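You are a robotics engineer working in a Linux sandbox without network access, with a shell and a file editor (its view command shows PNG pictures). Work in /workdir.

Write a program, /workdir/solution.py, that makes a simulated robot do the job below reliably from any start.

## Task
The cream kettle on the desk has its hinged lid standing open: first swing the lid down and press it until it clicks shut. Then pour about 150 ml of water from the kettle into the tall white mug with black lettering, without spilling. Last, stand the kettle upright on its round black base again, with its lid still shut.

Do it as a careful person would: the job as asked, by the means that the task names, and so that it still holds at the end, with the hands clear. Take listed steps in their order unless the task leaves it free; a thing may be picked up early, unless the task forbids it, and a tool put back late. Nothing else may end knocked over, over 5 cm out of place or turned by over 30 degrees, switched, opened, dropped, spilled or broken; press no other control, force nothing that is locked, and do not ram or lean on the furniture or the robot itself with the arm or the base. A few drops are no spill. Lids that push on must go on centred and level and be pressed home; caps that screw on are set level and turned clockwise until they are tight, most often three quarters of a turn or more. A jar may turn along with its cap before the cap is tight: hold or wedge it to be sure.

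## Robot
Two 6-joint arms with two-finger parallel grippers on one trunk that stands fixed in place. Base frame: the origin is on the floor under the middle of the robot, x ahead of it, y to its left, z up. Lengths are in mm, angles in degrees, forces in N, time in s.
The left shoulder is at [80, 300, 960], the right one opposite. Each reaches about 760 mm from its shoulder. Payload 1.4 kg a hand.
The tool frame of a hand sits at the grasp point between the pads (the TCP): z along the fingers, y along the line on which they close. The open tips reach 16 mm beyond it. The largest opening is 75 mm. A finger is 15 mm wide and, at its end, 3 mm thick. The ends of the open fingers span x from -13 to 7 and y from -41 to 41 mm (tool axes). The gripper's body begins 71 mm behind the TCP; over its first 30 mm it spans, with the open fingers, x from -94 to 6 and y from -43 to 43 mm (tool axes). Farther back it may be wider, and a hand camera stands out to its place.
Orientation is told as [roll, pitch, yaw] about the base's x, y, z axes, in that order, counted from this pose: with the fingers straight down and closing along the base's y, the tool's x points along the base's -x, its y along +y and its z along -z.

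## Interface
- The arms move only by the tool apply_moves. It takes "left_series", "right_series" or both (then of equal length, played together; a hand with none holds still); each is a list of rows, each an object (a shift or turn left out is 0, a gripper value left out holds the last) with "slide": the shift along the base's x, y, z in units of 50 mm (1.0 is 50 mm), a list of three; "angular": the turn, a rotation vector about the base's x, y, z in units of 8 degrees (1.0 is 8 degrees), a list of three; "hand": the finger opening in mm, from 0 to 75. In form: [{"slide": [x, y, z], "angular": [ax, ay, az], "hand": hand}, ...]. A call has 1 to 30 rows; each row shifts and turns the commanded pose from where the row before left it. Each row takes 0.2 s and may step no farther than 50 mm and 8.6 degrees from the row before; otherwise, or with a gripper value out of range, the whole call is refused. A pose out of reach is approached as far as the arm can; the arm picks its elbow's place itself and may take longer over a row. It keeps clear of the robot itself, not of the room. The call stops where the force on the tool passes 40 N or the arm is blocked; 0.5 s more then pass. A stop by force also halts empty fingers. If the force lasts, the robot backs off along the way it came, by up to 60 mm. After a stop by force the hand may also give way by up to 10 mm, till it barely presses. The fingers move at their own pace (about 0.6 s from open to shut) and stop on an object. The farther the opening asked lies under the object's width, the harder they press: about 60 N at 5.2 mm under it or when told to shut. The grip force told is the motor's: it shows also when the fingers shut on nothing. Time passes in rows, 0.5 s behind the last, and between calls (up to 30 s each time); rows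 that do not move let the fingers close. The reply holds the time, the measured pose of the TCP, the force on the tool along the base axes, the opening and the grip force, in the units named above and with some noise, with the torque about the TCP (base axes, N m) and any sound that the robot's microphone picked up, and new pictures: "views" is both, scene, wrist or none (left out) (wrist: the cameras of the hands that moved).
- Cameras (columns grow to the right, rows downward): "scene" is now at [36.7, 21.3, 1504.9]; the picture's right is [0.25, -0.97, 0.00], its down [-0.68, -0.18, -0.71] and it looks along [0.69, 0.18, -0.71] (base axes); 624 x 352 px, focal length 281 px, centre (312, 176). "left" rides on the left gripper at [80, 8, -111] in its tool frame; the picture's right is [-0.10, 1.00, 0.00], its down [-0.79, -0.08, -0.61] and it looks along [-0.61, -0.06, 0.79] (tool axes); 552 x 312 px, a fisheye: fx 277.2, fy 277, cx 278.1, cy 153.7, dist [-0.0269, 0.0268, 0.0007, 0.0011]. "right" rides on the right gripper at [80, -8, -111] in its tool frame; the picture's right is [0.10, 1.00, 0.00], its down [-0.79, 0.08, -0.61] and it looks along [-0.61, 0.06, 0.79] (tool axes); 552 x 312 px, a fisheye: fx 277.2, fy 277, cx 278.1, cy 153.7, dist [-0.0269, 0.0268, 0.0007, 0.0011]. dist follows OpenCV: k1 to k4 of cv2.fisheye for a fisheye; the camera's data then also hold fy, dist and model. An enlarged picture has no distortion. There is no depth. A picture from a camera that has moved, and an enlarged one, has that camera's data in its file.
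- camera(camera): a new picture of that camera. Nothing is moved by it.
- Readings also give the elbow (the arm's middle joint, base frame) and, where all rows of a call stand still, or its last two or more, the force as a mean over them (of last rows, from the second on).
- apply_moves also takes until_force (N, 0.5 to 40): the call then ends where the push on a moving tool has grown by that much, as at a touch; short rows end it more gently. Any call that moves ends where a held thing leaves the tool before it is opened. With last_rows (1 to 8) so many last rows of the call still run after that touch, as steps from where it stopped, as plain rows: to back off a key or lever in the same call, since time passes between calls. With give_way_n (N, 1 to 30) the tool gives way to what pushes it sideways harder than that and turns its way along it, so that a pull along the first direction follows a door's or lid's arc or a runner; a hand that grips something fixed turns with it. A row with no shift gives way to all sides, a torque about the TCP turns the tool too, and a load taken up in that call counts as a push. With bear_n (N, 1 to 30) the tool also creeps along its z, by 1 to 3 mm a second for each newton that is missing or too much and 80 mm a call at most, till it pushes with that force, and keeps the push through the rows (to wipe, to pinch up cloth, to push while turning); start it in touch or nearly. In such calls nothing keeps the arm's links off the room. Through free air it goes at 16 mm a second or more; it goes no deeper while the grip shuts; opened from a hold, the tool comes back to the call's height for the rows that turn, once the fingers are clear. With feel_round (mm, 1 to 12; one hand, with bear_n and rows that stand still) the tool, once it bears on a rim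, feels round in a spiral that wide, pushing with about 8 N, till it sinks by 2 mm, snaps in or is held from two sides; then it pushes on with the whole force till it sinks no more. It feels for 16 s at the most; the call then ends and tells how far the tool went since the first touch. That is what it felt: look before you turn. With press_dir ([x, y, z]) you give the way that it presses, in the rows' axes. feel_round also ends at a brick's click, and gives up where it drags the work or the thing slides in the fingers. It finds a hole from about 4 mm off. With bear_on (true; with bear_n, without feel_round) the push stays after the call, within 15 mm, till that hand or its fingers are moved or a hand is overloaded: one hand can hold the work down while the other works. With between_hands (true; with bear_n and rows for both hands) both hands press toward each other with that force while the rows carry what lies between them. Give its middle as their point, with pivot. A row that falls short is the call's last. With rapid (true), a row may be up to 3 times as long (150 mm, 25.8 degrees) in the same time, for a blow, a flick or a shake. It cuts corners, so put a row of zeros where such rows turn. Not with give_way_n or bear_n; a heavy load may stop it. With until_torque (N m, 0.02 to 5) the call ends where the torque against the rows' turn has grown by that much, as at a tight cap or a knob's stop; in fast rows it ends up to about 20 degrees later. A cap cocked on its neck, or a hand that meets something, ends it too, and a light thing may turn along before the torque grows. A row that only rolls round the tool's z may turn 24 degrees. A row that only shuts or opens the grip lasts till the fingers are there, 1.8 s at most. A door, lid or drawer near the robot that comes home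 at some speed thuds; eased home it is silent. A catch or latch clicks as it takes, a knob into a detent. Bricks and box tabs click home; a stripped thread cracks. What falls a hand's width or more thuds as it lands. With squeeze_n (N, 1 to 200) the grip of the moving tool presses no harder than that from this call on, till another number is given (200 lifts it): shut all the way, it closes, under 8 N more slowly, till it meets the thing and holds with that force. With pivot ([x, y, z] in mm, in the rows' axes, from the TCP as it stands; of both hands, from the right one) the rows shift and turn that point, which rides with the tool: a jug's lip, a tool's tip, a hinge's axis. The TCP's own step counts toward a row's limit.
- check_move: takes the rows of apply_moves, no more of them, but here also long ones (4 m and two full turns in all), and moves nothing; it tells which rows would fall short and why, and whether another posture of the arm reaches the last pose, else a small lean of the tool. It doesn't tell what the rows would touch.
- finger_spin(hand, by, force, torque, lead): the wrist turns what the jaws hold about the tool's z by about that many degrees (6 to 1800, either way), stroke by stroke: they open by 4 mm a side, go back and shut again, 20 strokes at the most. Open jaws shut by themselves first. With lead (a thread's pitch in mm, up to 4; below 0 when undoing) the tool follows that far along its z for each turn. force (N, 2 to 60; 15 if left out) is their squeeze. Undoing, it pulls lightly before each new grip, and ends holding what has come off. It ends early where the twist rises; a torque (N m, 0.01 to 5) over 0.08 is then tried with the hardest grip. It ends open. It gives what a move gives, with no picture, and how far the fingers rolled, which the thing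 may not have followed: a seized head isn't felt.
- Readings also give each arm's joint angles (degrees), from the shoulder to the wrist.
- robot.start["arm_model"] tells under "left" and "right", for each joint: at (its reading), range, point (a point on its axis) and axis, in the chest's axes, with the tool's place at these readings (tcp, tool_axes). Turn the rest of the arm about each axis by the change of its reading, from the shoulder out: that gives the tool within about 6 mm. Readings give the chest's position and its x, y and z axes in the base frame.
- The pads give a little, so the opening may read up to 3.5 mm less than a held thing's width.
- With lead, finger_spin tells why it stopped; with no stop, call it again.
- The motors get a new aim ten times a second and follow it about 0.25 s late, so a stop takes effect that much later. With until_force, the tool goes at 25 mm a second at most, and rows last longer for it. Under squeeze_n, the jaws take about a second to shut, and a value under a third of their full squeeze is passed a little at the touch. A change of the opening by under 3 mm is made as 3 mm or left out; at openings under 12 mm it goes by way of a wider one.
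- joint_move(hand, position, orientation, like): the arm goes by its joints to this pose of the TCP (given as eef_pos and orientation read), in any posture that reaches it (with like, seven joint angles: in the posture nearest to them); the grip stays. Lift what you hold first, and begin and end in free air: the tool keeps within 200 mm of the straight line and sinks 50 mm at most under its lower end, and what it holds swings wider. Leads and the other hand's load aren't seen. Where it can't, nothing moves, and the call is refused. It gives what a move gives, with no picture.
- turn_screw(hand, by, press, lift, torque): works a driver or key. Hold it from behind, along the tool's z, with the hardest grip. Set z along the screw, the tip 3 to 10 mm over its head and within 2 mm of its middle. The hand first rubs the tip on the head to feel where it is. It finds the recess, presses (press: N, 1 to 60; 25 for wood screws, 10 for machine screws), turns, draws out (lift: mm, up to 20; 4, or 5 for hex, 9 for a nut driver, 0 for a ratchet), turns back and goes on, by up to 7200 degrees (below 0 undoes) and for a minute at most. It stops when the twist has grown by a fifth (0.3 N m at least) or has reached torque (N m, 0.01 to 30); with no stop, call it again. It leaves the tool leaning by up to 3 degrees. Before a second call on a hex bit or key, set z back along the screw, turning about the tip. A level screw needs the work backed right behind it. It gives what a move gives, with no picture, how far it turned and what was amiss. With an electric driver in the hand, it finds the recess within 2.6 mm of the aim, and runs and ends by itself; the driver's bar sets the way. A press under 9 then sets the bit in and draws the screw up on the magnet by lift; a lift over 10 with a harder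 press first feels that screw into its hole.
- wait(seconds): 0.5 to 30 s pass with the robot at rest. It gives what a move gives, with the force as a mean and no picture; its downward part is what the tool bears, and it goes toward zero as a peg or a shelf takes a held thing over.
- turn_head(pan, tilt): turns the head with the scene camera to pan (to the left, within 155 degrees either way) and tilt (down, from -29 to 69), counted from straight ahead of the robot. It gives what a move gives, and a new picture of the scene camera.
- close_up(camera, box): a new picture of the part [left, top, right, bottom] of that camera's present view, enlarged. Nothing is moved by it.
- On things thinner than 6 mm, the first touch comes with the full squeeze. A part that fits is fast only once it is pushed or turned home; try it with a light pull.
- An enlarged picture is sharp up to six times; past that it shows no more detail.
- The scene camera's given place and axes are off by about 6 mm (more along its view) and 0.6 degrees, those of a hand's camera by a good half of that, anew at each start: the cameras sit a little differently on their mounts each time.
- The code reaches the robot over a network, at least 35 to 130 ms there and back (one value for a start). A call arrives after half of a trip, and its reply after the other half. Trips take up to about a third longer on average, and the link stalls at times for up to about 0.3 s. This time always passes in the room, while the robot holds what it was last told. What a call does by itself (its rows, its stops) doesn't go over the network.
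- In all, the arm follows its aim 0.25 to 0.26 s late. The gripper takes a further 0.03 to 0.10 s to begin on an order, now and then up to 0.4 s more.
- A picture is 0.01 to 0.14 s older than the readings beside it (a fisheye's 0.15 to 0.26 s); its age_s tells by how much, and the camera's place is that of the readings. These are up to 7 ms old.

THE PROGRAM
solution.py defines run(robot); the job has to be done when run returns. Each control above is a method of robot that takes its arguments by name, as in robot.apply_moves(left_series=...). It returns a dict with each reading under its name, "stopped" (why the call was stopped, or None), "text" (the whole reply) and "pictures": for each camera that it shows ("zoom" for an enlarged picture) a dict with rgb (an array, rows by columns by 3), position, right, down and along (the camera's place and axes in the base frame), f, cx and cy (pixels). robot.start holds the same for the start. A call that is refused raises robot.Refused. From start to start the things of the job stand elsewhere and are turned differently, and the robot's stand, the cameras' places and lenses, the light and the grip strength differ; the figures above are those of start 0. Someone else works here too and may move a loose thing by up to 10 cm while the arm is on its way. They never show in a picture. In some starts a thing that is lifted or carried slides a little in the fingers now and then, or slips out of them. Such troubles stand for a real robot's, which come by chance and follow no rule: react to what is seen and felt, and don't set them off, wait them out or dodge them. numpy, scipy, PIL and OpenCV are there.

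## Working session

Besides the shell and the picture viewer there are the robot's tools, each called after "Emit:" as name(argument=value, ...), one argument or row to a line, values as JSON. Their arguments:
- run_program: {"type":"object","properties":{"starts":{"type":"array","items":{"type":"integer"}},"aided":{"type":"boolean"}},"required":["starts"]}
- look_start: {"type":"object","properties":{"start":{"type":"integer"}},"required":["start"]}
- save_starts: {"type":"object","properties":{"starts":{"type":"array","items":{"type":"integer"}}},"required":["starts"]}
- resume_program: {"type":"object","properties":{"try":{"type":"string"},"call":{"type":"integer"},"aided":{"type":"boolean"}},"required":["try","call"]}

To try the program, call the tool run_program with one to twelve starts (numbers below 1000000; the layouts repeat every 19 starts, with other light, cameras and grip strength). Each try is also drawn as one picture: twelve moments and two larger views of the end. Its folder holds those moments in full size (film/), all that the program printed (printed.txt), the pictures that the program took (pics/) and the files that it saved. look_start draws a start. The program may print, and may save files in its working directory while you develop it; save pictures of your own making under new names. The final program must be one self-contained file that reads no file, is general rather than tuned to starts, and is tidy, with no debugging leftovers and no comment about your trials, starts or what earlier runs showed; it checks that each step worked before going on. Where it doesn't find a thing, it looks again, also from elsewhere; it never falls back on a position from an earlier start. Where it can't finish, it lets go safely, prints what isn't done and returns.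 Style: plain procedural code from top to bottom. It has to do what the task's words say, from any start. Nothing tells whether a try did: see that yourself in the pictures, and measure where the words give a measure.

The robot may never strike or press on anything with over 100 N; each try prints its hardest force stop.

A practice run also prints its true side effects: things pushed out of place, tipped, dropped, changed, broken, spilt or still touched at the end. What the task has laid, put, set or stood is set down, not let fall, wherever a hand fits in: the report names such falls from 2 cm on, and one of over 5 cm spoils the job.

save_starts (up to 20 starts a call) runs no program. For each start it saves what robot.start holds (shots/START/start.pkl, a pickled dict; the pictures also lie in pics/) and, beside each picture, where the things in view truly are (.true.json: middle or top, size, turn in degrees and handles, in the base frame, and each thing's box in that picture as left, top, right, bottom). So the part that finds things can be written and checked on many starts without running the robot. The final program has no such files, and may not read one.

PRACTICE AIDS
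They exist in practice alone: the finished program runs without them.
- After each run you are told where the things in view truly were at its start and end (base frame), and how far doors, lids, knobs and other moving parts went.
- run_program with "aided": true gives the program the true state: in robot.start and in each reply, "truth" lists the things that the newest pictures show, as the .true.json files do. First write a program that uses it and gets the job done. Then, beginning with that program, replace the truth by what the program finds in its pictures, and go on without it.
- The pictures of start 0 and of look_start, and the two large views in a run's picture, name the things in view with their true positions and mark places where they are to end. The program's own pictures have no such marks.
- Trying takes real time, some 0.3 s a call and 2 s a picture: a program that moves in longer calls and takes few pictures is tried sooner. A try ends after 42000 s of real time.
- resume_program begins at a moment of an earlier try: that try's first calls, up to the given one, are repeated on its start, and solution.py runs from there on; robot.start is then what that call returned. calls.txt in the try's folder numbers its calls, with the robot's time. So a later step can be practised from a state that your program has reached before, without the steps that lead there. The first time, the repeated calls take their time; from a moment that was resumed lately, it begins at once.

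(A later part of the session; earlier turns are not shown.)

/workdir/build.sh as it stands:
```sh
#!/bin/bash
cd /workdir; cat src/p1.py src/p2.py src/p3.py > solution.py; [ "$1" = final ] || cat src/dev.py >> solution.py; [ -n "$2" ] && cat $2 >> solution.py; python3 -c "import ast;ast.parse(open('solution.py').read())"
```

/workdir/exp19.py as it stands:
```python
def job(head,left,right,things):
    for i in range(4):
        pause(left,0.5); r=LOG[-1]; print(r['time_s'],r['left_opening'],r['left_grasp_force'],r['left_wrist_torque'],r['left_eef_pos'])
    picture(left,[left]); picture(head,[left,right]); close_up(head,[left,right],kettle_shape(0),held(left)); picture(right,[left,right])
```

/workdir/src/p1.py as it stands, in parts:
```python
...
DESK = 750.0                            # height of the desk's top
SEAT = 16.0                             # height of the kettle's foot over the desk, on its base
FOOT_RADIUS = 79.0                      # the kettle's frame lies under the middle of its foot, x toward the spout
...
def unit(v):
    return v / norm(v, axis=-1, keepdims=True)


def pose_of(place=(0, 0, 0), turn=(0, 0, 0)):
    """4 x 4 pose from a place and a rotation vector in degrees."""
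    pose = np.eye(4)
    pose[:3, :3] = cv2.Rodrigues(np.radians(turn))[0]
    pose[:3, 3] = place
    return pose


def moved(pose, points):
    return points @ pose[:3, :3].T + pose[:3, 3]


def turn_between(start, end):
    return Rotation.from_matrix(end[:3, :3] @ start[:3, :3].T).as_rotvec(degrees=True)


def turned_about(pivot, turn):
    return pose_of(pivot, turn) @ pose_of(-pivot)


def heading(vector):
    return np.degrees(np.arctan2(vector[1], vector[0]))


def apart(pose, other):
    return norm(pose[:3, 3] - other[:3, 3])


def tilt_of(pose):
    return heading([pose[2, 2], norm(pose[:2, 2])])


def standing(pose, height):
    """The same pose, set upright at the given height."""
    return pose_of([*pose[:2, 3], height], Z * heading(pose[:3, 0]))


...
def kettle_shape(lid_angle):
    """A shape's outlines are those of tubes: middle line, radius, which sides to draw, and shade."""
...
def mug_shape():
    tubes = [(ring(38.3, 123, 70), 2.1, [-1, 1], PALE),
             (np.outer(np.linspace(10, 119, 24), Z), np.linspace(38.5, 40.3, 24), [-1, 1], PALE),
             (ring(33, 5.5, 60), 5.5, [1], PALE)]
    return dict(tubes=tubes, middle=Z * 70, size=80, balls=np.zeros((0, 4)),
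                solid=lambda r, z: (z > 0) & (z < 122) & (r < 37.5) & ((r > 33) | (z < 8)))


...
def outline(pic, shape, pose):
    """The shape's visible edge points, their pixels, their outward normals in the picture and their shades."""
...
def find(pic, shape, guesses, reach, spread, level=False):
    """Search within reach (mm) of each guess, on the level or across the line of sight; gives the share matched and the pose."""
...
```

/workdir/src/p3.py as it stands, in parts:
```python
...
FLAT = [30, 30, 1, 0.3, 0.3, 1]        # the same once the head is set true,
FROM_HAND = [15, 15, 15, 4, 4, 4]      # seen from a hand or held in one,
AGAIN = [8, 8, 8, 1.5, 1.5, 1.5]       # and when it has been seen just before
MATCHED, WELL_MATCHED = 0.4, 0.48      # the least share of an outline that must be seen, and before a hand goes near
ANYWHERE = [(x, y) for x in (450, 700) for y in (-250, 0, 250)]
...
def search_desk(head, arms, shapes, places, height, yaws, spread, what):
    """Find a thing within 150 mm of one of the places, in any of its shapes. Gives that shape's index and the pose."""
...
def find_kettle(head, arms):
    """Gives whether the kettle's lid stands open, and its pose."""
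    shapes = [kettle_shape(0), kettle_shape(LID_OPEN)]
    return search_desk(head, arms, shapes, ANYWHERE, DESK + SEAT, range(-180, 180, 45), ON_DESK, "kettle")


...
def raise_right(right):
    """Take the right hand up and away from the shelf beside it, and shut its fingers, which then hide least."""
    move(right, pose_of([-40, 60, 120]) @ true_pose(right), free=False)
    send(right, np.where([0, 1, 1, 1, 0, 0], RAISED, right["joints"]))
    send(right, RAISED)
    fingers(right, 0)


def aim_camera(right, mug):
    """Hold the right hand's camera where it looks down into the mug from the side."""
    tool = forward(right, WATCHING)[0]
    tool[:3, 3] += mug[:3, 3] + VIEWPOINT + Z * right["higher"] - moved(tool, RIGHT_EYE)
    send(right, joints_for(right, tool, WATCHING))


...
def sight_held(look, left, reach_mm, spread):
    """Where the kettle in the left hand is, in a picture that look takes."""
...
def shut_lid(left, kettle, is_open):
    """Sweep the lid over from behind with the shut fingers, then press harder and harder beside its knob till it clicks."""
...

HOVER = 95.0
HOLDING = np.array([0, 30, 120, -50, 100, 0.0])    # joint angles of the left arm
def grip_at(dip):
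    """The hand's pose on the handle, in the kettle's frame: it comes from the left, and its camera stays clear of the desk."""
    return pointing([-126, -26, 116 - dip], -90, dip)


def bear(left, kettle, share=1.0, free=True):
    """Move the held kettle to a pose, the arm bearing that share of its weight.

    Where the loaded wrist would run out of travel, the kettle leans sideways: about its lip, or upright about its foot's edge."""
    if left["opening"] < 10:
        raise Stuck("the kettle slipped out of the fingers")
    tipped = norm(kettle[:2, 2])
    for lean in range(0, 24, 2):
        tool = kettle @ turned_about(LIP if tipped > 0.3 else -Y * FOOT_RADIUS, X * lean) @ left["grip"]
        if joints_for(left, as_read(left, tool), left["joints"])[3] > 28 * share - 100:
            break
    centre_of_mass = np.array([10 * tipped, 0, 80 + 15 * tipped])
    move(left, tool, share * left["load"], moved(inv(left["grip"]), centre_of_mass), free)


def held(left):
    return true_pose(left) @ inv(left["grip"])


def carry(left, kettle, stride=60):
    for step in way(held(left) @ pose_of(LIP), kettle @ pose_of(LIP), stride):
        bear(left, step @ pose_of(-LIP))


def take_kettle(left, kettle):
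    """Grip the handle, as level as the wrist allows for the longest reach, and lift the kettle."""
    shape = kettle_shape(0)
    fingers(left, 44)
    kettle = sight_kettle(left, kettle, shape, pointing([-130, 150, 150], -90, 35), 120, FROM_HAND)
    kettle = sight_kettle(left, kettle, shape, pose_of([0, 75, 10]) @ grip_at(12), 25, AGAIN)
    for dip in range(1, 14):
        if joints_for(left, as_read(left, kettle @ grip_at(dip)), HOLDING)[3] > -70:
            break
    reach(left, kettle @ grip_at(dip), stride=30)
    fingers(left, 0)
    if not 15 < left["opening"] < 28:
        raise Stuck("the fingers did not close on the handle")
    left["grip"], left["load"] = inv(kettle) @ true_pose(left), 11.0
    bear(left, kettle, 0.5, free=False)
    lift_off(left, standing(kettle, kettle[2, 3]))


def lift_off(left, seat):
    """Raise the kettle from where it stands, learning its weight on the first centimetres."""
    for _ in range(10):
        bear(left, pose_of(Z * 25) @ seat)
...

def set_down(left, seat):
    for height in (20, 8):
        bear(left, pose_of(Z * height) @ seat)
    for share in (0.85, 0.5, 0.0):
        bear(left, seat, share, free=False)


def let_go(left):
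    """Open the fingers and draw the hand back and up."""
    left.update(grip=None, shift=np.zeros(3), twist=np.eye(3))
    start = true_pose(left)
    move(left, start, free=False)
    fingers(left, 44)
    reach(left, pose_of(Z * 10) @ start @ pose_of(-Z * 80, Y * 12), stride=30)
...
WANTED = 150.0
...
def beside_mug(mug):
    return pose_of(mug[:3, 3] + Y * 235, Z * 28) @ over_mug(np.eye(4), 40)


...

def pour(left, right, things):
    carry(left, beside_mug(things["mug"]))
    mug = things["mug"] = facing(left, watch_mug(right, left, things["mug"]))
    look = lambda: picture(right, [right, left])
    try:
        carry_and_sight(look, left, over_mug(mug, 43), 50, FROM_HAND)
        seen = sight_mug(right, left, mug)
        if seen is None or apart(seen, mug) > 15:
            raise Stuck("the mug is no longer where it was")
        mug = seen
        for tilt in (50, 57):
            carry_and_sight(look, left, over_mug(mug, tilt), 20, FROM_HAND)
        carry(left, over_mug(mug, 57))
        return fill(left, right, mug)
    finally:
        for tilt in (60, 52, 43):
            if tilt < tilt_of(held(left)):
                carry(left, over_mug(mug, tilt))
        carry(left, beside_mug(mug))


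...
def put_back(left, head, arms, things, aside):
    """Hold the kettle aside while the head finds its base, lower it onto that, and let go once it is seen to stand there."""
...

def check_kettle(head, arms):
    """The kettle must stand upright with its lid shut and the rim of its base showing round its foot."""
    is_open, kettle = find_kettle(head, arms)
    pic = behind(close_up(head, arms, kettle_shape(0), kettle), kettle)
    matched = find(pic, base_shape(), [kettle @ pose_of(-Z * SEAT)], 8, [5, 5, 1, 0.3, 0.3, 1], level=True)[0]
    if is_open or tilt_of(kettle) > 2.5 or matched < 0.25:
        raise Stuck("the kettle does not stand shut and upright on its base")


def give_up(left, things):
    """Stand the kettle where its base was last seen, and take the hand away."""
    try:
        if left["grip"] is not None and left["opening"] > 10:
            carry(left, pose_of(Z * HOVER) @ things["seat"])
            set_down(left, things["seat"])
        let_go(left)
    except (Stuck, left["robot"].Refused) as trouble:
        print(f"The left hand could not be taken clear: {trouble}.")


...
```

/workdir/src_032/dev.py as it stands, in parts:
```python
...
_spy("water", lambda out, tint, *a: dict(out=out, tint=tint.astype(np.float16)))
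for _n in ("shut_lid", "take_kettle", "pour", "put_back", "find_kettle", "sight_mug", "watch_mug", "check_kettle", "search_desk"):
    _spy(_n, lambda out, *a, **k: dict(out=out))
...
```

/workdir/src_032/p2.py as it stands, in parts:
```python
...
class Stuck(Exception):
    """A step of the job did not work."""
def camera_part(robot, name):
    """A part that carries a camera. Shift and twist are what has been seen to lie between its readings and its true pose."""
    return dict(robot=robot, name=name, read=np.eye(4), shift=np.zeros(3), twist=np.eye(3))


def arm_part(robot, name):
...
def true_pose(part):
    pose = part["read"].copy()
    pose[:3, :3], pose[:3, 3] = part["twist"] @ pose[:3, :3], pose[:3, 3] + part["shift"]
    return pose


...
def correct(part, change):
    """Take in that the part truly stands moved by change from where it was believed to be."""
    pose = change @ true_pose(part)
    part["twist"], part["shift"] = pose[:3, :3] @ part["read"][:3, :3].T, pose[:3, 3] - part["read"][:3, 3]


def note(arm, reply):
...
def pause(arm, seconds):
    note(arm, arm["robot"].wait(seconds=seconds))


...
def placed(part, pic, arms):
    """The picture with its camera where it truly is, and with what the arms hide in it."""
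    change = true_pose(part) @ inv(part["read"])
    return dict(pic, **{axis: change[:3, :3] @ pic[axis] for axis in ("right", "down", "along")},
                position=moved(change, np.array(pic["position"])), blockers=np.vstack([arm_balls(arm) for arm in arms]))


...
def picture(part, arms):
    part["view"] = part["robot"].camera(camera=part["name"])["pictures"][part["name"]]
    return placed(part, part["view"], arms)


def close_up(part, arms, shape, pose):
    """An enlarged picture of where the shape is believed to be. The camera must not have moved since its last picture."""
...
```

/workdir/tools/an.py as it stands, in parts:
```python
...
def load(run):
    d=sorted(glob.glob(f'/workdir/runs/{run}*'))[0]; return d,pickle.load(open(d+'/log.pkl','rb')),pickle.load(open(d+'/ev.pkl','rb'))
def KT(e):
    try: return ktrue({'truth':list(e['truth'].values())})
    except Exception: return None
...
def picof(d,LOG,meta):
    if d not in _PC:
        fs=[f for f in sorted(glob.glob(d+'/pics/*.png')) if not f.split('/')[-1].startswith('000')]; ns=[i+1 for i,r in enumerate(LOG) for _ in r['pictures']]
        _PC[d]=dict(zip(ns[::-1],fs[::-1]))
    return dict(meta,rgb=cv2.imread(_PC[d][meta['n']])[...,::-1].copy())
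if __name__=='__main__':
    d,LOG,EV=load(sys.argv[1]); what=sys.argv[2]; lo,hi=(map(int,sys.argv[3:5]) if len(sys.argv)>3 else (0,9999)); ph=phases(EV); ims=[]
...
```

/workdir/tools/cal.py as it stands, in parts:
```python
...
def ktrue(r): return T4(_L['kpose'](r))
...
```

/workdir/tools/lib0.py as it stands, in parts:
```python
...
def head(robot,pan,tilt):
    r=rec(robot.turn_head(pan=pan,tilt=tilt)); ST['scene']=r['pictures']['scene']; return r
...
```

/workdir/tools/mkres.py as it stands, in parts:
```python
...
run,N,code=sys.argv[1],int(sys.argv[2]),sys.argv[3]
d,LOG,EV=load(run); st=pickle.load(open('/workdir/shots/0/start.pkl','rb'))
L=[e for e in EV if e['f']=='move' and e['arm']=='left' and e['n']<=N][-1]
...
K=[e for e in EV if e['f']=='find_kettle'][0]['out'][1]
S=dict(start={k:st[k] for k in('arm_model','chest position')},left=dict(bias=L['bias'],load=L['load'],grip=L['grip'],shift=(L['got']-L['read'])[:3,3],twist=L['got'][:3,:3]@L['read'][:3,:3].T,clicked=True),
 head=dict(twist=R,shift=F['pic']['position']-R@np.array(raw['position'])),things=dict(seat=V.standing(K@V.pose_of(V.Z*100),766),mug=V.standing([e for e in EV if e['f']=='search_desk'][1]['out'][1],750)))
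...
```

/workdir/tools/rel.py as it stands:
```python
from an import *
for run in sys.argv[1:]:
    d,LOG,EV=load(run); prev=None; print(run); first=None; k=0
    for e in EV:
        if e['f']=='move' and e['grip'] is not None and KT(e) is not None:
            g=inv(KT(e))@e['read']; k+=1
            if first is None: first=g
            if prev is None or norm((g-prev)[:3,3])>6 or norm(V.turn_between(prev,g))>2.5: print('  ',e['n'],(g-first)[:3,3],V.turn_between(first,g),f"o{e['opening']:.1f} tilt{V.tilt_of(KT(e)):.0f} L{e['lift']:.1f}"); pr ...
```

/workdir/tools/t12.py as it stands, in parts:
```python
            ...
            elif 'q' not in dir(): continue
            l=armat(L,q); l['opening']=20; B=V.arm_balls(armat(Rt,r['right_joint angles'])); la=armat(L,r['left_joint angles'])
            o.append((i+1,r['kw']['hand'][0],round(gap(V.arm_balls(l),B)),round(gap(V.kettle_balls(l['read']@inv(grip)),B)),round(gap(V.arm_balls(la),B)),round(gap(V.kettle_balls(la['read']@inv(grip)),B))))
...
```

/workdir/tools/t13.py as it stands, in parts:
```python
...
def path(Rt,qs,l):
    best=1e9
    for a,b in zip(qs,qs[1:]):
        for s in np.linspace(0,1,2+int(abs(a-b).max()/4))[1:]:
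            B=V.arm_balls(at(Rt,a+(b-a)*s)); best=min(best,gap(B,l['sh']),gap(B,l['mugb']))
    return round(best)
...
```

View /workdir/v/o.png

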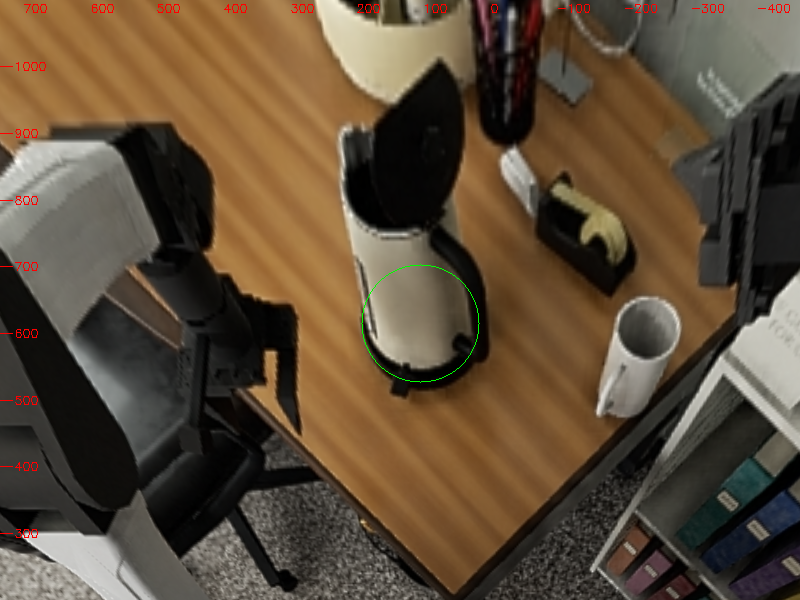

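```bash
cd /workdir/tools; cat > t20.py <<'E'
from an import *
import time
H=np.array([-124,0,116.])
def guesses(tool,grip):
    return [tool@inv(V.pose_of(V.Z*s)@V.turned_about(H,V.Z*a)@V.turned_about(H,-V.X*b)@grip) for s in (0,25) for a in range(-45,76,15) for b in range(-45,61,15) if a*b>=0]
def rawpics(d,LOG,cam):
    fs=[f for f in sorted(glob.glob(d+'/pics/*.png')) if not f.split('/')[-1].startswith('000')]; ns=[(i,c) for i,r in enumerate(LOG) for c in r['pictures']]
    for (i,c),f in zip(ns[::-1],fs[::-1]):
        if c==cam: yield i,dict(LOG[i]['pictures'][c],rgb=cv2.imread(f)[...,::-1].copy())
if __name__=='__main__':
    ims=[]; st=pickle.load(open('/workdir/shots/0/start.pkl','rb'))
    for run in sys.argv[1:]:
        d,LOG,EV=load(run)
        for i,pic in list(rawpics(d,LOG,'left'))[::-1]:
            r=[r for r in LOG[:i+1] if 'left_joint angles' in r][-1]
            if not 10<r['left_opening']<36: continue
            class R: start=dict(r,arm_model=st['arm_model'],**{'chest position':st['chest position']})
            L=V.arm_part(R,'left'); pic=V.placed(L,pic,[L]); T=ktrue(r); tool=L['read']
            t=time.process_time(); sc,p=V.find(pic,V.kettle_shape(0),guesses(tool,V.grip_at(3)),12,[8,8,8,8,8,8]); t=time.process_time()-t
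            s0,p0=V.find(pic,V.kettle_shape(0),[T],20,[8,8,8,3,3,3])
            print(run,i,f'{sc:.2f} {s0:.2f} t{t:.1f}',(p-T)[:3,3],V.turn_between(T,p),'|',(p0-T)[:3,3],V.turn_between(T,p0),'g',(inv(T)@tool)[:3,3])
            im=pic['rgb'][...,::-1].copy()
            for pose,col in((p,(0,255,0)),(p0,(255,0,255))):
                for q in V.outline(pic,V.kettle_shape(0),pose)[1]: cv2.circle(im,tuple(np.clip(q,-99,999).astype(int).tolist()),1,col,-1)
            ims.append(cv2.resize(im,(414,234)))
    ims+=[ims[0]*0]*(-len(ims)%3); cv2.imwrite('/workdir/v/o.png',np.vstack([np.hstack(ims[i:i+3]) for i in range(0,len(ims),3)]))
E
python3 t20.py 036_start8; cd ..; cat > exp20.py <<'E'
def job(head,left,right,things):
    seat=things["seat"]; hand=true_pose(left)
    def shot(): pause(left,0.6); picture(left,[left])
    shot()
    bear(left,pose_of(Z*95)@seat); shot()
    bear(left,pose_of(Z*150)@seat); shot()
    for sh,yaw in (([40,40,170],0),([0,100,170],-20),([0,0,170],10)):
        carry(left,pose_of(sh)@seat@pose_of(turn=Z*yaw)); shot()
        a=LOG[-2]; 
    carry(left,pose_of([0,60,170])@seat)
    note(left,left["robot"].apply_moves(left_series=[{"hand":34}]*2+[{"hand":0}]*3)); print(LOG[-1]['left_eef_pos'],LOG[-1]['left_opening'])
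    carry(left,pose_of([0,60,170])@seat); shot()
    for sh,yaw in (([40,40,170],0),([0,100,170],-20),([0,0,170],10)):
        carry(left,pose_of(sh)@seat@pose_of(turn=Z*yaw)); shot()
    head["robot"].turn_head(pan=100,tilt=-20)
E
python3 - <<'E'
import sys; sys.path.insert(0,'/workdir/tools')
from an import *
for r in('035_start9','035_start10','035_start11','032_start4'): print(r,[e['n'] for e in load(r)[2] if e['f']=='take_kettle'])
E
```

```text
036_start8 4 0.29 0.26 t0.3 [29.9  7.9 47.6] [-13.2 -25.4  27.8] | [-2.5 -4.6 15.7] [-0.9 -1.4 -0.9] g [-117.1   -6.6  142.9]
035_start9 [56]
035_start10 [57]
035_start11 [56]
032_start4 [55]
```

View /workdir/v/o.png

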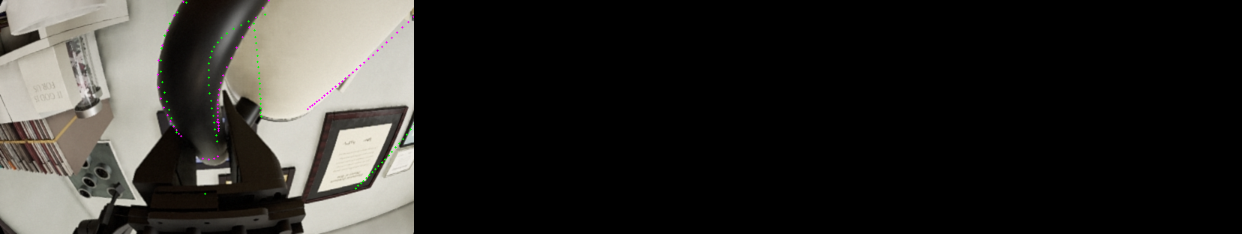

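```bash
cd /workdir/tools; python3 - <<'E'
from an import *
for run in sorted(glob.glob('/workdir/runs/028*')+glob.glob('/workdir/runs/03[0-25]*')):
    try: d,LOG,EV=load(run.split('/')[-1])
    except Exception: continue
    M=[e for e in EV if e['f']=='move' and e['grip'] is not None and e['free']]
    if not M: continue
    R=[]
    for e in M:
        r=LOG[e['n']-1]; K=e['got']@inv(e['grip']); tp=norm(K[:2,2]); com=V.moved(K,np.array([10*tp,0,80+15*tp]))-e['got'][:3,3]
        res=np.array(r['left_wrist_torque'])-np.cross(com/1000,[0,0,-M[7]['load']])
        R.append([e['n'],V.tilt_of(K),*(e['read'][:3,:3].T@res),K[2,3]])
    R=np.array(R); ok=(R[:,5]>800); lo=ok&(R[:,1]<50); hi=R[:,1]>=50
    f=lambda m:' '.join(f'{R[m,k].min():.2f}..{R[m,k].max():.2f}' for k in(2,3,4)) if m.any() else ''
    print(run[-11:],'tilt<50:',f(lo),'| pour',f(hi))
    if '035_start8' in run:
        print(np.array2string(R[3:14,:5].T,precision=2)); last=None
        for e in M:
            b=e['truth']['kettle base']['centre'][:2]
            if b!=last: print(e['n'],b,end=' '); last=b
        print()
E
```

```text
/028_start1 tilt<50: -0.26..1.13 -0.22..5.72 0.15..1.10 | pour -0.36..0.10 -0.17..0.13 0.17..0.56
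028_start12 tilt<50: -0.54..0.12 -0.17..0.19 0.14..0.52 | pour -0.79..-0.00 -0.12..0.11 0.05..0.43
028_start18 tilt<50: -0.34..0.01 -0.08..0.16 0.12..0.54 | pour -0.29..-0.04 -0.16..0.04 0.19..0.45
/028_start5 tilt<50: -0.27..0.02 -0.08..0.37 0.12..0.49 | pour -0.35..-0.09 -0.16..0.13 0.15..0.44
031_start20 tilt<50: -0.11..0.10 -0.19..0.17 0.29..0.58 | pour -0.10..0.11 -0.18..0.03 0.25..0.55
031_start31 tilt<50: -0.18..0.05 -0.12..0.21 0.19..0.51 | pour -0.27..-0.05 -0.16..0.11 0.16..0.52
031_start35 tilt<50: -0.26..0.08 -0.14..0.24 0.11..0.47 | pour -0.30..-0.04 -0.22..0.04 0.15..0.44
031_start37 tilt<50: -0.19..0.08 -0.11..0.23 0.19..0.57 | pour -0.26..-0.02 -0.11..0.09 0.14..0.50
/032_start2 tilt<50: -0.11..0.39 -0.50..0.05 0.11..0.50 | pour -0.02..0.38 -0.13..0.11 0.12..0.52
/032_start3 tilt<50: -0.22..0.04 -0.11..0.26 0.20..0.57 | pour -0.22..-0.00 -0.16..0.08 0.20..0.49
/032_start4 tilt<50: -0.15..0.12 -0.23..0.18 0.14..0.48 | pour -0.20..0.09 -0.15..0.00 0.20..0.55
/032_start6 tilt<50: -0.19..0.09 -0.30..0.17 0.18..0.61 | pour -0.16..0.04 -0.24..-0.00 0.36..0.70
/032_start7 tilt<50: -0.16..0.08 -0.26..0.11 0.18..0.51 | pour -0.11..0.11 -0.16..0.07 0.17..0.51
035_start10 tilt<50: -0.25..0.11 -0.19..0.19 0.20..0.57 | pour -0.18..0.04 -0.15..0.06 0.17..0.50
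035_start11 tilt<50: -0.19..0.12 -0.38..0.23 0.17..0.51 | pour -0.13..0.06 -0.17..0.00 0.20..0.50
/035_start8 tilt<50: -0.41..0.27 -0.17..2.51 0.14..1.42 | pour 
[[52.   53.   54.   55.   56.   57.   58.   63.   64.   65.   66.  ]
 [ 0.17  2.26  5.95 14.03 21.37 30.49 38.19 37.18 38.45 40.11 40.4 ]
 [ 0.07  0.27 -0.16 -0.28 -0.26 -0.24 -0.25 -0.28 -0.2  -0.26 -0.29]
 [-0.17 -0.01  0.57  0.42  0.24  0.14  0.17  0.27  0.14  0.07  0.06]
 [ 0.14  0.62  0.66  0.79  0.88  0.92  0.96  0.8   0.94  0.9   0.98]]
49 [615.0, 120.0] 54 [614.0, 120.0] Traceback (most recent call last):
  File "<stdin>", line 18, in <module>
KeyError: 'centre'
```

```bash
cd /workdir && python3 - <<'E'
def sub(path,old,new):
    s=open(path).read(); assert s.count(old)==1,(path,old,s.count(old)); open(path,'w').write(s.replace(old,new))
p3='src/p3.py'
sub(p3,'''FROM_HAND = [15, 15, 15, 4, 4, 4]      # seen from a hand or held in one,
''','''FROM_HAND = [15, 15, 15, 4, 4, 4]      # seen from a hand or held in one,
HANGING = [15, 15, 15, 10, 10, 10]     # after it has slipped in the fingers,
''')
sub(p3,'''    if left["opening"] < 10:
        raise Stuck("the kettle slipped out of the fingers")
''','''    if not on_handle(left):
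        raise Stuck("the kettle slipped in the fingers")
''')
sub(p3,'''def bear(left, kettle''','''def on_handle(left):
    return 15 < left["opening"] < 28


def bear(left, kettle''')
sub(p3,'''    if not 15 < left["opening"] < 28:
        raise Stuck("the fingers did''','''    if not on_handle(left):
        raise Stuck("the fingers did''')
sub(p3,'''    lift_off(left, standing(kettle, kettle[2, 3]))


def lift_off(left, seat):
    """Raise the kettle from where it stands, learning its weight on the first centimetres."""
''','''    seat = standing(kettle, kettle[2, 3])
''')
sub(p3,'"""Grip the handle, as level as the wrist allows for the longest reach, and lift the kettle."""','"""Grip the handle, as level as the wrist allows, and lift the kettle, learning its weight on the first centimetres."""')
sub(p3,'''def set_down(left, seat):
    for height in (20, 8):
        bear(left, pose_of(Z * height) @ seat)
    for share in (0.85, 0.5, 0.0):
        bear(left, seat, share, free=False)


''','')
sub(p3,'''def pour(left, right, things):
    carry(left, beside_mug(things["mug"]))
''','''def pour(left, right, head, things):
    carry(left, beside_mug(things["mug"]))
    pause(left, 0.6)
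    sight_held(lambda: close_up(head, [left, right], kettle_shape(0), held(left)), left, 50, FROM_HAND)
''')
s=open(p3).read()
a=s.index('    set_down(left, seat)\n    pause'); b=s.index('def check_kettle')
s=s[:a]+'''    for height in (20, 8):
        bear(left, pose_of(Z * height) @ seat)
    for share in (0.85, 0.5, 0.0):
        bear(left, seat, share, free=False)
    pause(left, 0.6)
    seen = sight_held(look, left, 15, FROM_HAND)
    if tilt_of(seen) > 4 or apart(seen, seat) > 12:
        raise Stuck("the kettle did not come to stand on its base")
    let_go(left)


'''+s[b:]
a=s.index('def give_up')
s=s[:a]+'''# ---------------------------------------------------------------- when a step has not worked

def sight_hanging(left, head, arms, seat):
    """Hold the kettle up before the head and learn how it hangs in the fingers: it can swing round its handle and between the pads."""
    shape, handle = kettle_shape(0), np.array([-124.0, 0.0, 116.0])
    grips = [pose_of(Z * up) @ turned_about(handle, Z * swing) @ turned_about(handle, -X * lean) @ grip_at(3)
             for up in (0, 25) for swing in range(-45, 76, 15) for lean in range(-45, 61, 15) if swing * lean >= 0]
    head["robot"].turn_head(pan=0, tilt=48)
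    for yaw in (-25, -10, -30):
        carry(left, pose_of(Z * 180) @ seat @ pose_of(turn=Z * yaw) @ grip_at(5) @ inv(left["grip"]))
        pause(left, 1)
        guesses = [true_pose(left) @ inv(grip) for grip in grips]
        seen = find(picture(head, arms), shape, guesses, 30, HANGING)[1]
        matched, seen = find(close_up(head, arms, shape, seen), shape, guesses + [seen], 30, HANGING)
        if matched > MATCHED:
            left["grip"] = inv(seen) @ true_pose(left)
            return


def stand_up(left, head, arms, seat):
    """Stand the kettle on its base however it hangs: on the low edge of its foot first, then rolled back upright."""
    for height in (8, 30, 60):
        bear(left, pose_of(Z * height) @ held(left))
    sight_hanging(left, head, arms, seat)
    up = held(left)[2, :3]
    edge, lean = FOOT_RADIUS * unit(up * [-1, -1, 0]), tilt_of(held(left)) * unit(np.cross(up, Z))
    swing = heading((pose_of(turn=lean) @ left["grip"])[:3, 2]) + 90
    seat = seat @ pose_of(turn=Z * (np.clip(swing, -25, 35) - swing))
    landing = seat @ turned_about(edge, lean)
    for height in (70, 30, 10):
        carry(left, pose_of(Z * height) @ landing)
    tool = landing @ left["grip"]
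    pinch = moved(tool, -Z * 20)
    for left_over, share in ((1, 0.7), (0.8, 0.3), (0.6, 0.3), (0.4, 0.3), (0.2, 0.3), (0, 0.3), (0, 0)):
        kettle = seat @ turned_about(edge, left_over * lean)
        left["grip"] = inv(kettle) @ pose_of(moved(kettle @ inv(landing), pinch) - pinch) @ tool
        bear(left, kettle, share, free=False)


def free_hand(left, right, head, things):
    """Stand the kettle down if it is still held, and take the left hand away."""
    pause(left, 1.5)
    if left["grip"] is not None and on_handle(left):
        raise_right(right)
        stand_up(left, head, [left, right], things["seat"])
    let_go(left)


def do_job(left, right, head, things, todo, aside):
    """Do the steps that are still to do, from the kettle standing and the hands free."""
    arms = [left, right]
    raise_right(right)
    is_open, kettle = find_kettle(head, arms)
    if "seat" not in things:
        things["seat"] = standing(kettle @ pose_of(Z * 100), DESK + SEAT)
        correct(head, things["seat"] @ inv(kettle))
        kettle = things["seat"]
    if "pour" in todo:
        things["mug"] = standing(search_desk(head, arms, [mug_shape()], ANYWHERE, DESK, [0], FLAT, "mug")[1], DESK)
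        aim_camera(right, things["mug"])
    if is_open or "lid" in todo:
        kettle = shut_lid(left, kettle, is_open)
        todo.pop("lid", None)
    take_kettle(left, kettle)
    true_there = dict(shift=left["shift"], twist=left["twist"])
    if "pour" in todo:
        amount = pour(left, right, head, things)
        print(f"The mug holds about {amount:.0f} ml.")
        if abs(amount - WANTED) < 30:
            del todo["pour"]
    left.update(true_there)
    put_back(left, head, arms, things, aside)
    check_kettle(head, arms)
    del todo["base"]


def run(robot):
    head, left, right = camera_part(robot, "scene"), arm_part(robot, "left"), arm_part(robot, "right")
    things = {}
    todo = dict(lid="shutting the lid", pour="pouring 150 ml into the mug", base="standing the kettle on its base")
    for attempt in range(ATTEMPTS + 2):
        try:
            if attempt:
                free_hand(left, right, head, things)
            if attempt < ATTEMPTS:
                do_job(left, right, head, things, todo, 180 + 80 * (attempt % 2))
            break
        except Stuck as trouble:
            print(f"Trouble: {trouble}.")
        except robot.Refused as refusal:
            print(f"A move was refused: {refusal}.")
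            right["higher"] += 35
    if todo:
        print("Not done:", ", ".join(todo.values()))
'''
s=s.replace('HOVER = 95.0','ATTEMPTS = 6\nHOVER = 95.0')
open(p3,'w').write(s)
s=open('src/dev.py').read().replace('"search_desk")','"search_desk", "stand_up", "sight_hanging", "let_go")'); open('src/dev.py','w').write(s)
E
./build.sh
```

```text
(no output)
```

Emit:
run_program(
  starts=[8],
  aided=true,
)

```text
start 8: the program ran to its end; ended at 129 s after 187 calls; force stops 0; side effects: none; picture: runs/037_start8/film.png
truly, at the start (base frame, mm): kettle lid middle [578.0, 82.0, 1022.0], turned to 81.7 degrees (shut 0.0, open 82.0); kettle middle [593.0, 98.0, 864.0], turned -135.0 degrees; tall mug middle [462.0, -81.0, 813.0], turned 163.0 degrees; word block middle [453.0, -318.0, 957.0], turned -135.0 degrees; kettle switch middle [508.0, 149.0, 788.0], turned to 0.0 degrees (shut 0.0, open 14.0); sequin jar middle [516.0, -368.0, 983.0], turned -135.0 degrees; sealed sequin tube middle [516.0, -368.0, 976.0], turned -135.0 degrees; sequin jar lid middle [516.0, -368.0, 1062.0], turned -135.0 degrees; kettle base middle [615.0, 120.0, 761.0], turned -135.0 degrees; sequin jar middle [544.0, -453.0, 983.0], turned -135.0 degrees; sealed sequin tube middle [544.0, -453.0, 976.0], turned -135.0 degrees; desk top right drawer middle [566.0, 125.0, 636.0], slid to 0.0 (shut 0.0, open 330.0); sequin jar lid middle [544.0, -453.0, 1062.0], turned -135.0 degrees; paper holder middle [477.0, -534.0, 1025.0], turned -135.0 degrees; banded paper bundle middle [506.0, -503.0, 1063.0], turned -135.0 degrees; banded paper bundle middle [486.0, -523.0, 1063.0], turned -135.0 degrees
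truly, at the end (base frame, mm): kettle lid middle [614.0, 116.0, 965.0], turned to -0.0 degrees (shut 0.0, open 82.0); kettle middle [594.0, 96.0, 864.0], turned -136.0 degrees; tall mug middle [462.0, -81.0, 813.0], turned 163.0 degrees; kettle switch middle [509.0, 148.0, 788.0], turned to 0.0 degrees (shut 0.0, open 14.0); sequin jar lid middle [516.0, -368.0, 1062.0], turned -135.0 degrees; kettle base middle [615.0, 120.0, 761.0], turned -135.0 degrees; word block middle [453.0, -318.0, 957.0], turned -135.0 degrees; sealed sequin tube middle [516.0, -368.0, 976.0], turned -135.0 degrees; sequin jar middle [516.0, -368.0, 983.0], turned -135.0 degrees; sequin jar lid middle [544.0, -453.0, 1062.0], turned -135.0 degrees; banded paper bundle middle [506.0, -503.0, 1063.0], turned -135.0 degrees; sealed sequin tube middle [544.0, -453.0, 976.0], turned -135.0 degrees; sequin jar middle [544.0, -453.0, 983.0], turned -135.0 degrees; banded paper bundle middle [486.0, -523.0, 1063.0], turned -135.0 degrees; banded paper bundle middle [467.0, -543.0, 1063.0], turned -135.0 degrees; banded paper bundle middle [447.0, -563.0, 1063.0], turned -135.0 degrees
truly, parts that move: kettle lid turns from 0 (shut) to 82 (open) degrees: 81.7 at the start, -0 to 81.7 on the way, -0 at the end; kettle switch turns from 0 (shut) to 14 (open) degrees: 0 at the start, 0 to 0 on the way, 0 at the end; desk top right drawer slides from 0 (shut) to 330 (open) mm: 0 at the start, 0 to 0 on the way, 0 at the end
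The mug holds about 143 ml.
```

```bash
cd /workdir/tools; python3 - <<'E'
from an import *
for run in('035_start8','037_start8'):
    d,LOG,EV=load(run); print(run)
    for n in range(46,60):
        r=LOG[n-1]
        if 'left_opening' in r: print(' ',n,r['call'][:5],r['time_s'],'o',r['left_opening'],'g',r['left_grasp_force'],'T',r['left_wrist_torque'],r['left_eef_pos'],(inv(ktrue(r))@np.r_[r['left_eef_pos'],1])[:3])
E
python3 rel.py 037_start8; python3 an.py 037_start8 f 55 64 | cut -c1-200
```

```text
035_start8
  46 joint 42.3 o 44.5 g 0.0 T [-0.08, -0.14, -0.03] [538.5, 6.3, 881.1] [-134.4  -22.4  114.9]
  47 apply 43.8 o 19.6 g 49.7 T [-0.24, 0.32, 0.04] [539.0, 5.4, 879.6] [-131.5  -21.5  115.2]
  48 joint 44.6 o 19.6 g 50.9 T [-0.66, 0.43, 0.07] [540.4, 6.1, 883.0] [-130.4  -22.1  117.9]
  49 joint 45.5 o 19.6 g 49.5 T [-1.2, 0.43, 0.01] [538.7, 5.5, 889.7] [-129.   -22.4  121.9]
  50 joint 46.2 o 19.6 g 50.0 T [-1.24, 0.49, -0.01] [536.1, 6.8, 894.9] [-128.4  -22.   121.9]
  51 joint 47.0 o 19.6 g 49.7 T [-1.18, 0.67, -0.02] [537.2, 5.9, 900.1] [-128.1  -22.5  122.8]
  52 joint 47.9 o 19.6 g 50.1 T [-1.23, 0.57, -0.06] [538.0, 5.7, 930.8] [-127.9  -22.3  122.4]
  53 joint 48.7 o 32.9 g 15.1 T [-0.79, 0.36, -0.29] [543.6, 7.3, 985.0] [-127.2  -19.5  125.6]
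  54 joint 49.6 o 21.3 g 50.0 T [-0.27, 0.73, 0.0] [475.0, -1.6, 983.9] [-117.4   -9.1  142.2]
  55 joint 50.5 o 21.3 g 50.6 T [-0.21, 0.51, 0.07] [421.4, -0.5, 1003.8] [-119.8  -12.9  142. ]
  56 joint 51.3 o 21.3 g 49.9 T [-0.21, 0.31, 0.1] [363.1, -3.2, 1027.6] [-119.2  -15.7  141.4]
  57 joint 52.2 o 21.1 g 50.7 T [-0.2, 0.15, 0.09] [309.3, -0.9, 1036.5] [-119.9  -17.5  140.6]
  58 joint 53.1 o 21.1 g 50.1 T [-0.07, 0.05, 0.09] [264.8, 7.7, 1058.1] [-119.3  -19.4  143.2]
  59 joint 53.9 o 21.1 g 49.8 T [-0.12, 0.03, -0.02] [264.7, 7.4, 1057.8] [-119.2  -20.2  143.1]
037_start8
  47 joint 43.4 o 44.5 g 0.1 T [0.06, 0.09, -0.03] [505.5, 39.6, 889.4] [-134.4   20.7  123.3]
  48 joint 44.2 o 44.5 g 0.0 T [0.02, 0.0, -0.08] [519.2, 21.9, 886.5] [-137.3   -1.5  120.5]
  49 joint 45.0 o 44.5 g 0.0 T [0.0, 0.05, -0.04] [534.4, 5.9, 883.2] [-137.1  -21.   117.4]
  50 joint 45.8 o 44.5 g 0.5 T [0.02, 0.08, -0.03] [534.4, 5.1, 884.2] [-137.7  -21.2  118.5]
  51 joint 46.6 o 44.5 g 0.2 T [-0.04, 0.04, 0.01] [534.6, 5.0, 884.7] [-137.8  -21.4  118.9]
  52 apply 48.1 o 19.9 g 49.7 T [-0.41, 0.22, -0.06] [534.8, 5.8, 883.4] [-129.5  -19.5  119.5]
  53 joint 48.9 o 19.9 g 49.6 T [-0.65, 0.36, -0.02] [536.0, 6.6, 886.4] [-128.2  -19.7  121.9]
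  54 joint 49.8 o 19.9 g 49.7 T [-1.15, 0.52, 0.02] [533.5, 5.2, 894.7] [-126.6  -19.9  126.5]
  55 joint 50.5 o 19.9 g 50.2 T [-1.16, 0.48, -0.11] [533.6, 5.3, 903.4] [-126.   -19.9  126.5]
  56 joint 51.4 o 19.9 g 50.3 T [-1.16, 0.54, -0.08] [533.6, 5.8, 933.9] [-125.6  -19.7  126.7]
  57 joint 52.2 o 19.9 g 49.7 T [-1.08, 0.7, -0.1] [533.3, 5.7, 976.9] [-125.4  -19.   126.9]
  58 joint 53.1 o 19.9 g 49.7 T [-1.09, 0.49, 0.01] [455.6, -4.0, 992.1] [-126.1  -18.3  125.2]
  59 joint 54.0 o 19.8 g 49.9 T [-0.98, 0.58, 0.02] [386.6, -2.3, 1015.7] [-130.5  -19.9  127.5]
037_start8
   53 [0. 0. 0.] [0. 0. 0.] o19.9 tilt1 L5.5
   59 [-2.3 -0.1  5.6] [-3.8 -0.4 -2.5] o19.8 tilt20 L11.6
   61 [-6.6 -1.1  1.2] [-3.  -0.5 -3. ] o19.8 tilt38 L11.3
   79 [-9.3 -2.7 -5.8] [-3.3 -1.8 -2.8] o19.6 tilt56 L9.8
   114 [ -9.4  -0.9 -12.9] [-2.1 -1.5 -2.9] o19.6 tilt79 L8.5
   145 [-10.9  -6.3  -4.1] [-7.  -1.7 -4.4] o19.3 tilt52 L8.1
   148 [-8.5 -5.   1.4] [-8.3 -0.6 -5.3] o19.3 tilt43 L8.8
   153 [-2.7 -5.2  3.4] [-8.9 -1.  -4.6] o19.3 tilt20 L9.1
   159 [ 2.9 -5.   6.2] [-11.6  -1.2  -6.5] o19.3 tilt12 L9.2
   168 [-1.7 -6.5 10.8] [-12.3  -0.7  -7.5] o19.3 tilt5 L9.6
   175 [-3.  -6.8  4.7] [-11.3   0.5  -7.4] o19.2 tilt1 L0.0
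63 pour 57.0 kettle 0 f=729 sc=0.57 cpu=0.08 vs guess [-11.6  -5.2  -6.2] [ 2.8 -1.4  0.9] vs truth [-12.4  -6.   -1. ] [ 0.4 -0.7 -0.1]
```

```bash
cd /workdir && cat > exp21.py <<'E'
def job(head,left,right,things):
    free_hand(left,right,head,things)
    is_open,kettle=find_kettle(head,[left,right]); take_kettle(left,kettle)
    put_back(left,head,[left,right],things,180); check_kettle(head,[left,right]); print("ok")
E
cd tools && python3 mkres.py 035_start8 53 ../exp21.py && cat > su.py <<'E'
"""su.py RUN: report of the recoveries"""
from an import *
for run in sys.argv[1:]:
    d,LOG,EV=load(run)
    for S in [e for e in EV if e['f']=='stand_up']:
        end=([e['n'] for e in EV if e['f']=='let_go' and e['n']>S['n']]+[S['n']])[0]; print(run,S['n0'],S['n']); last=None
        for e in EV:
            if not S['n0']<e['n']<=end or KT(e) is None: continue
            K=KT(e); b=e['truth']['kettle base']; B=np.r_[(b.get('centre') or b.get('top'))[:2],766]; t=V.tilt_of(K); edge=V.moved(K,79*V.unit(K[2,:3]*[-1,-1,0]+1e-6))
            if e['f']=='find': print(' ',e['n'],f"find {e['out'][0]:.2f}",(e['out'][1]-K)[:3,3],V.turn_between(K,e['out'][1]))
            if e['f']=='move' and e['arm']=='left':
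                if not '-v' in sys.argv[0] and edge[2]>800 and e['n']>S['n0']+1: continue
                print(' ',e['n'],f"L{e['lift']:.1f} tilt {t:.0f} yaw {V.heading(K[:,0]):.0f} edge",(edge-B).round(),'foot',(K[:3,3]-B).round(),'base',B[:2],b.get('yaw'),'miss',(e['got']-e['want'])[:3,3].round(),'j',e['joints'][3:].round())
E
```

```text
(no output)
```

Emit:
resume_program(
  try="035_start8",
  call=53,
  aided=true,
)

```text
start 8: the program ran to its end; ended at 101 s after 54 calls; force stops 0; side effects: kettle base was pushed out of place; kettle is still touched; picture: runs/038_start8/film.png
truly, at the start (base frame, mm): kettle lid middle [578.0, 82.0, 1022.0], turned to 81.7 degrees (shut 0.0, open 82.0); kettle middle [593.0, 98.0, 864.0], turned -135.0 degrees; tall mug middle [462.0, -81.0, 813.0], turned 163.0 degrees; word block middle [453.0, -318.0, 957.0], turned -135.0 degrees; kettle switch middle [508.0, 149.0, 788.0], turned to 0.0 degrees (shut 0.0, open 14.0); sequin jar middle [516.0, -368.0, 983.0], turned -135.0 degrees; sealed sequin tube middle [516.0, -368.0, 976.0], turned -135.0 degrees; sequin jar lid middle [516.0, -368.0, 1062.0], turned -135.0 degrees; kettle base middle [615.0, 120.0, 761.0], turned -135.0 degrees; sequin jar middle [544.0, -453.0, 983.0], turned -135.0 degrees; sealed sequin tube middle [544.0, -453.0, 976.0], turned -135.0 degrees; desk top right drawer middle [566.0, 125.0, 636.0], slid to 0.0 (shut 0.0, open 330.0); sequin jar lid middle [544.0, -453.0, 1062.0], turned -135.0 degrees; paper holder middle [477.0, -534.0, 1025.0], turned -135.0 degrees; banded paper bundle middle [506.0, -503.0, 1063.0], turned -135.0 degrees; banded paper bundle middle [486.0, -523.0, 1063.0], turned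 -135.0 degrees
truly, at the end (base frame, mm): kettle lid middle [639.0, 177.0, 965.0], turned to -0.0 degrees (shut 0.0, open 82.0); kettle middle [611.0, 174.0, 864.0], turned -173.0 degrees; tall mug middle [461.0, -81.0, 813.0], turned 163.0 degrees; kettle base middle [640.0, 173.0, 761.0], turned -134.0 degrees; kettle switch middle [574.0, 267.0, 788.0], turned to 0.0 degrees (shut 0.0, open 14.0); tape dispenser middle [728.0, -120.0, 786.0], turned -130.0 degrees; tape runner middle [822.0, -27.0, 766.0], turned -55.0 degrees; word block middle [453.0, -318.0, 957.0], turned -135.0 degrees; gel pen middle [901.0, -7.0, 826.0], turned -134.0 degrees; gel pen middle [920.0, 24.0, 826.0], turned -136.0 degrees; sealed sequin tube middle [516.0, -368.0, 976.0], turned -135.0 degrees; sequin jar middle [516.0, -368.0, 983.0], turned -135.0 degrees; gel pen middle [914.0, -28.0, 826.0], turned -136.0 degrees; pen cup middle [930.0, -4.0, 805.0], turned -135.0 degrees; gel pen middle [945.0, 21.0, 826.0], turned -136.0 degrees; gel pen middle [939.0, -31.0, 826.0], turned -136.0 degrees
truly, parts that move: kettle lid turns from 0 (shut) to 82 (open) degrees: 81.7 at the start, -0 to 81.7 on the way, -0 at the end; kettle switch turns from 0 (shut) to 14 (open) degrees: 0 at the start, 0 to 0 on the way, 0 at the end; desk top right drawer slides from 0 (shut) to 330 (open) mm: 0 at the start, 0 to 0 on the way, 0 at the end
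[left,right]); take_kettle(left,kettle)
                                                   ~~~~~~~~~~~^^^^^^^^^^^^^
  File "solution.py", line 868, in g
    out = f(*a, **k)
  File "solution.py", line 591, in take_kettle
    kettle = sight_kettle(left, kettle, shape, pointing([-130, 150, 150], -90, 35), 120, FROM_HAND)
  File "solution.py", line 455, in sight_kettle
    raise Stuck("the left hand's camera did not find the kettle")
<run_path>.Stuck: the left hand's camera did not find the kettle
```

```bash
cd /workdir/tools; python3 su.py 038_start8 | cut -c1-170
```

```text
038_start8 5 28
  6 L11.3 tilt 32 yaw 3 edge [ 24. -92.   0.] foot [-23. -45.  42.] base [615. 120.] -135.0 miss [ -2.   0. -12.] j [-47.  72.   1.]
  7 L11.4 tilt 34 yaw 4 edge [ 17. -87.  15.] foot [-31. -42.  58.] base [615. 120.] -135.0 miss [ -2.   2. -12.] j [-39.  72.   1.]
  13 find 0.67 [-12.4  -1.4  -3.5] [ 1.2  1.6 -0. ]
  14 find 0.64 [-13.6  -5.3   1.2] [-0.3 -0.6 -0.7]
  20 L9.9 tilt 46 yaw 24 edge [ 50. -13.  24.] foot [-4. -3. 81.] base [615. 120.] -135.0 miss [-0. -1.  1.] j [-40. 107.   1.]
  21 L9.8 tilt 46 yaw 24 edge [ 53. -13.   5.] foot [-1. -2. 62.] base [615. 120.] -135.0 miss [ 1. -2.  2.] j [-44. 107.   1.]
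  22 L6.8 tilt 47 yaw 24 edge [ 48. -13.  -4.] foot [-5. -2. 54.] base [615. 120.] -135.0 miss [-1. -1.  2.] j [-45. 107.   1.]
  23 L2.9 tilt 40 yaw 19 edge [ 49. -13.  -3.] foot [-10.   1.  47.] base [615. 120.] -135.0 miss [ 2. -3.  6.] j [-51. 108.   1.]
  24 L2.9 tilt 34 yaw 16 edge [ 48. -12.  -3.] foot [-16.   4.  41.] base [615. 120.] -135.0 miss [ 3. -2. 13.] j [-60. 109.   0.]
  25 L2.9 tilt 27 yaw 14 edge [ 48. -15.  -3.] foot [-20.   5.  33.] base [615. 120.] -135.0 miss [ 5. -3. 21.] j [-68. 111.  -0.]
  26 L2.9 tilt 20 yaw 12 edge [ 49. -16.  -2.] foot [-22.   6.  26.] base [615. 120.] -135.0 miss [ 5. -3. 29.] j [-76. 112.   0.]
  27 L2.9 tilt 14 yaw 12 edge [ 48. -18.  -1.] foot [-24.   7.  18.] base [615. 120.] -135.0 miss [ 7. -3. 41.] j [-86. 113.  -0.]
  28 L0.0 tilt 4 yaw 9 edge [ 36. -71.  -0.] foot [6. 2. 5.] base [615. 120.] -135.0 miss [ 1. -0.  6.] j [-81. 113.   2.]
  29 L0.0 tilt 3 yaw 9 edge [ 51. -65.  -0.] foot [6. 0. 4.] base [615. 120.] -135.0 miss [-0. -0.  1.] j [-81. 114.   2.]
  31 L0.0 tilt 0 yaw 13 edge [-20. -74.  -0.] foot [4. 1. 0.] base [616. 120.] -135.0 miss [ 2. -0.  2.] j [-75. 115.   2.]
  32 L0.0 tilt 0 yaw 13 edge [-20. -74.  -0.] foot [4. 1. 0.] base [616. 120.] -135.0 miss [0. 0. 0.] j [-67. 116.   5.]
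  33 L0.0 tilt 0 yaw 13 edge [-20. -74.  -0.] foot [4. 1. 0.] base [616. 120.] -135.0 miss [ 1. -0.  1.] j [-58. 117.   8.]
  34 L0.0 tilt 0 yaw 13 edge [-20. -74.  -0.] foot [4. 1. 0.] base [616. 120.] -135.0 miss [ 1. -0.  3.] j [ -2. 123.  19.]
```

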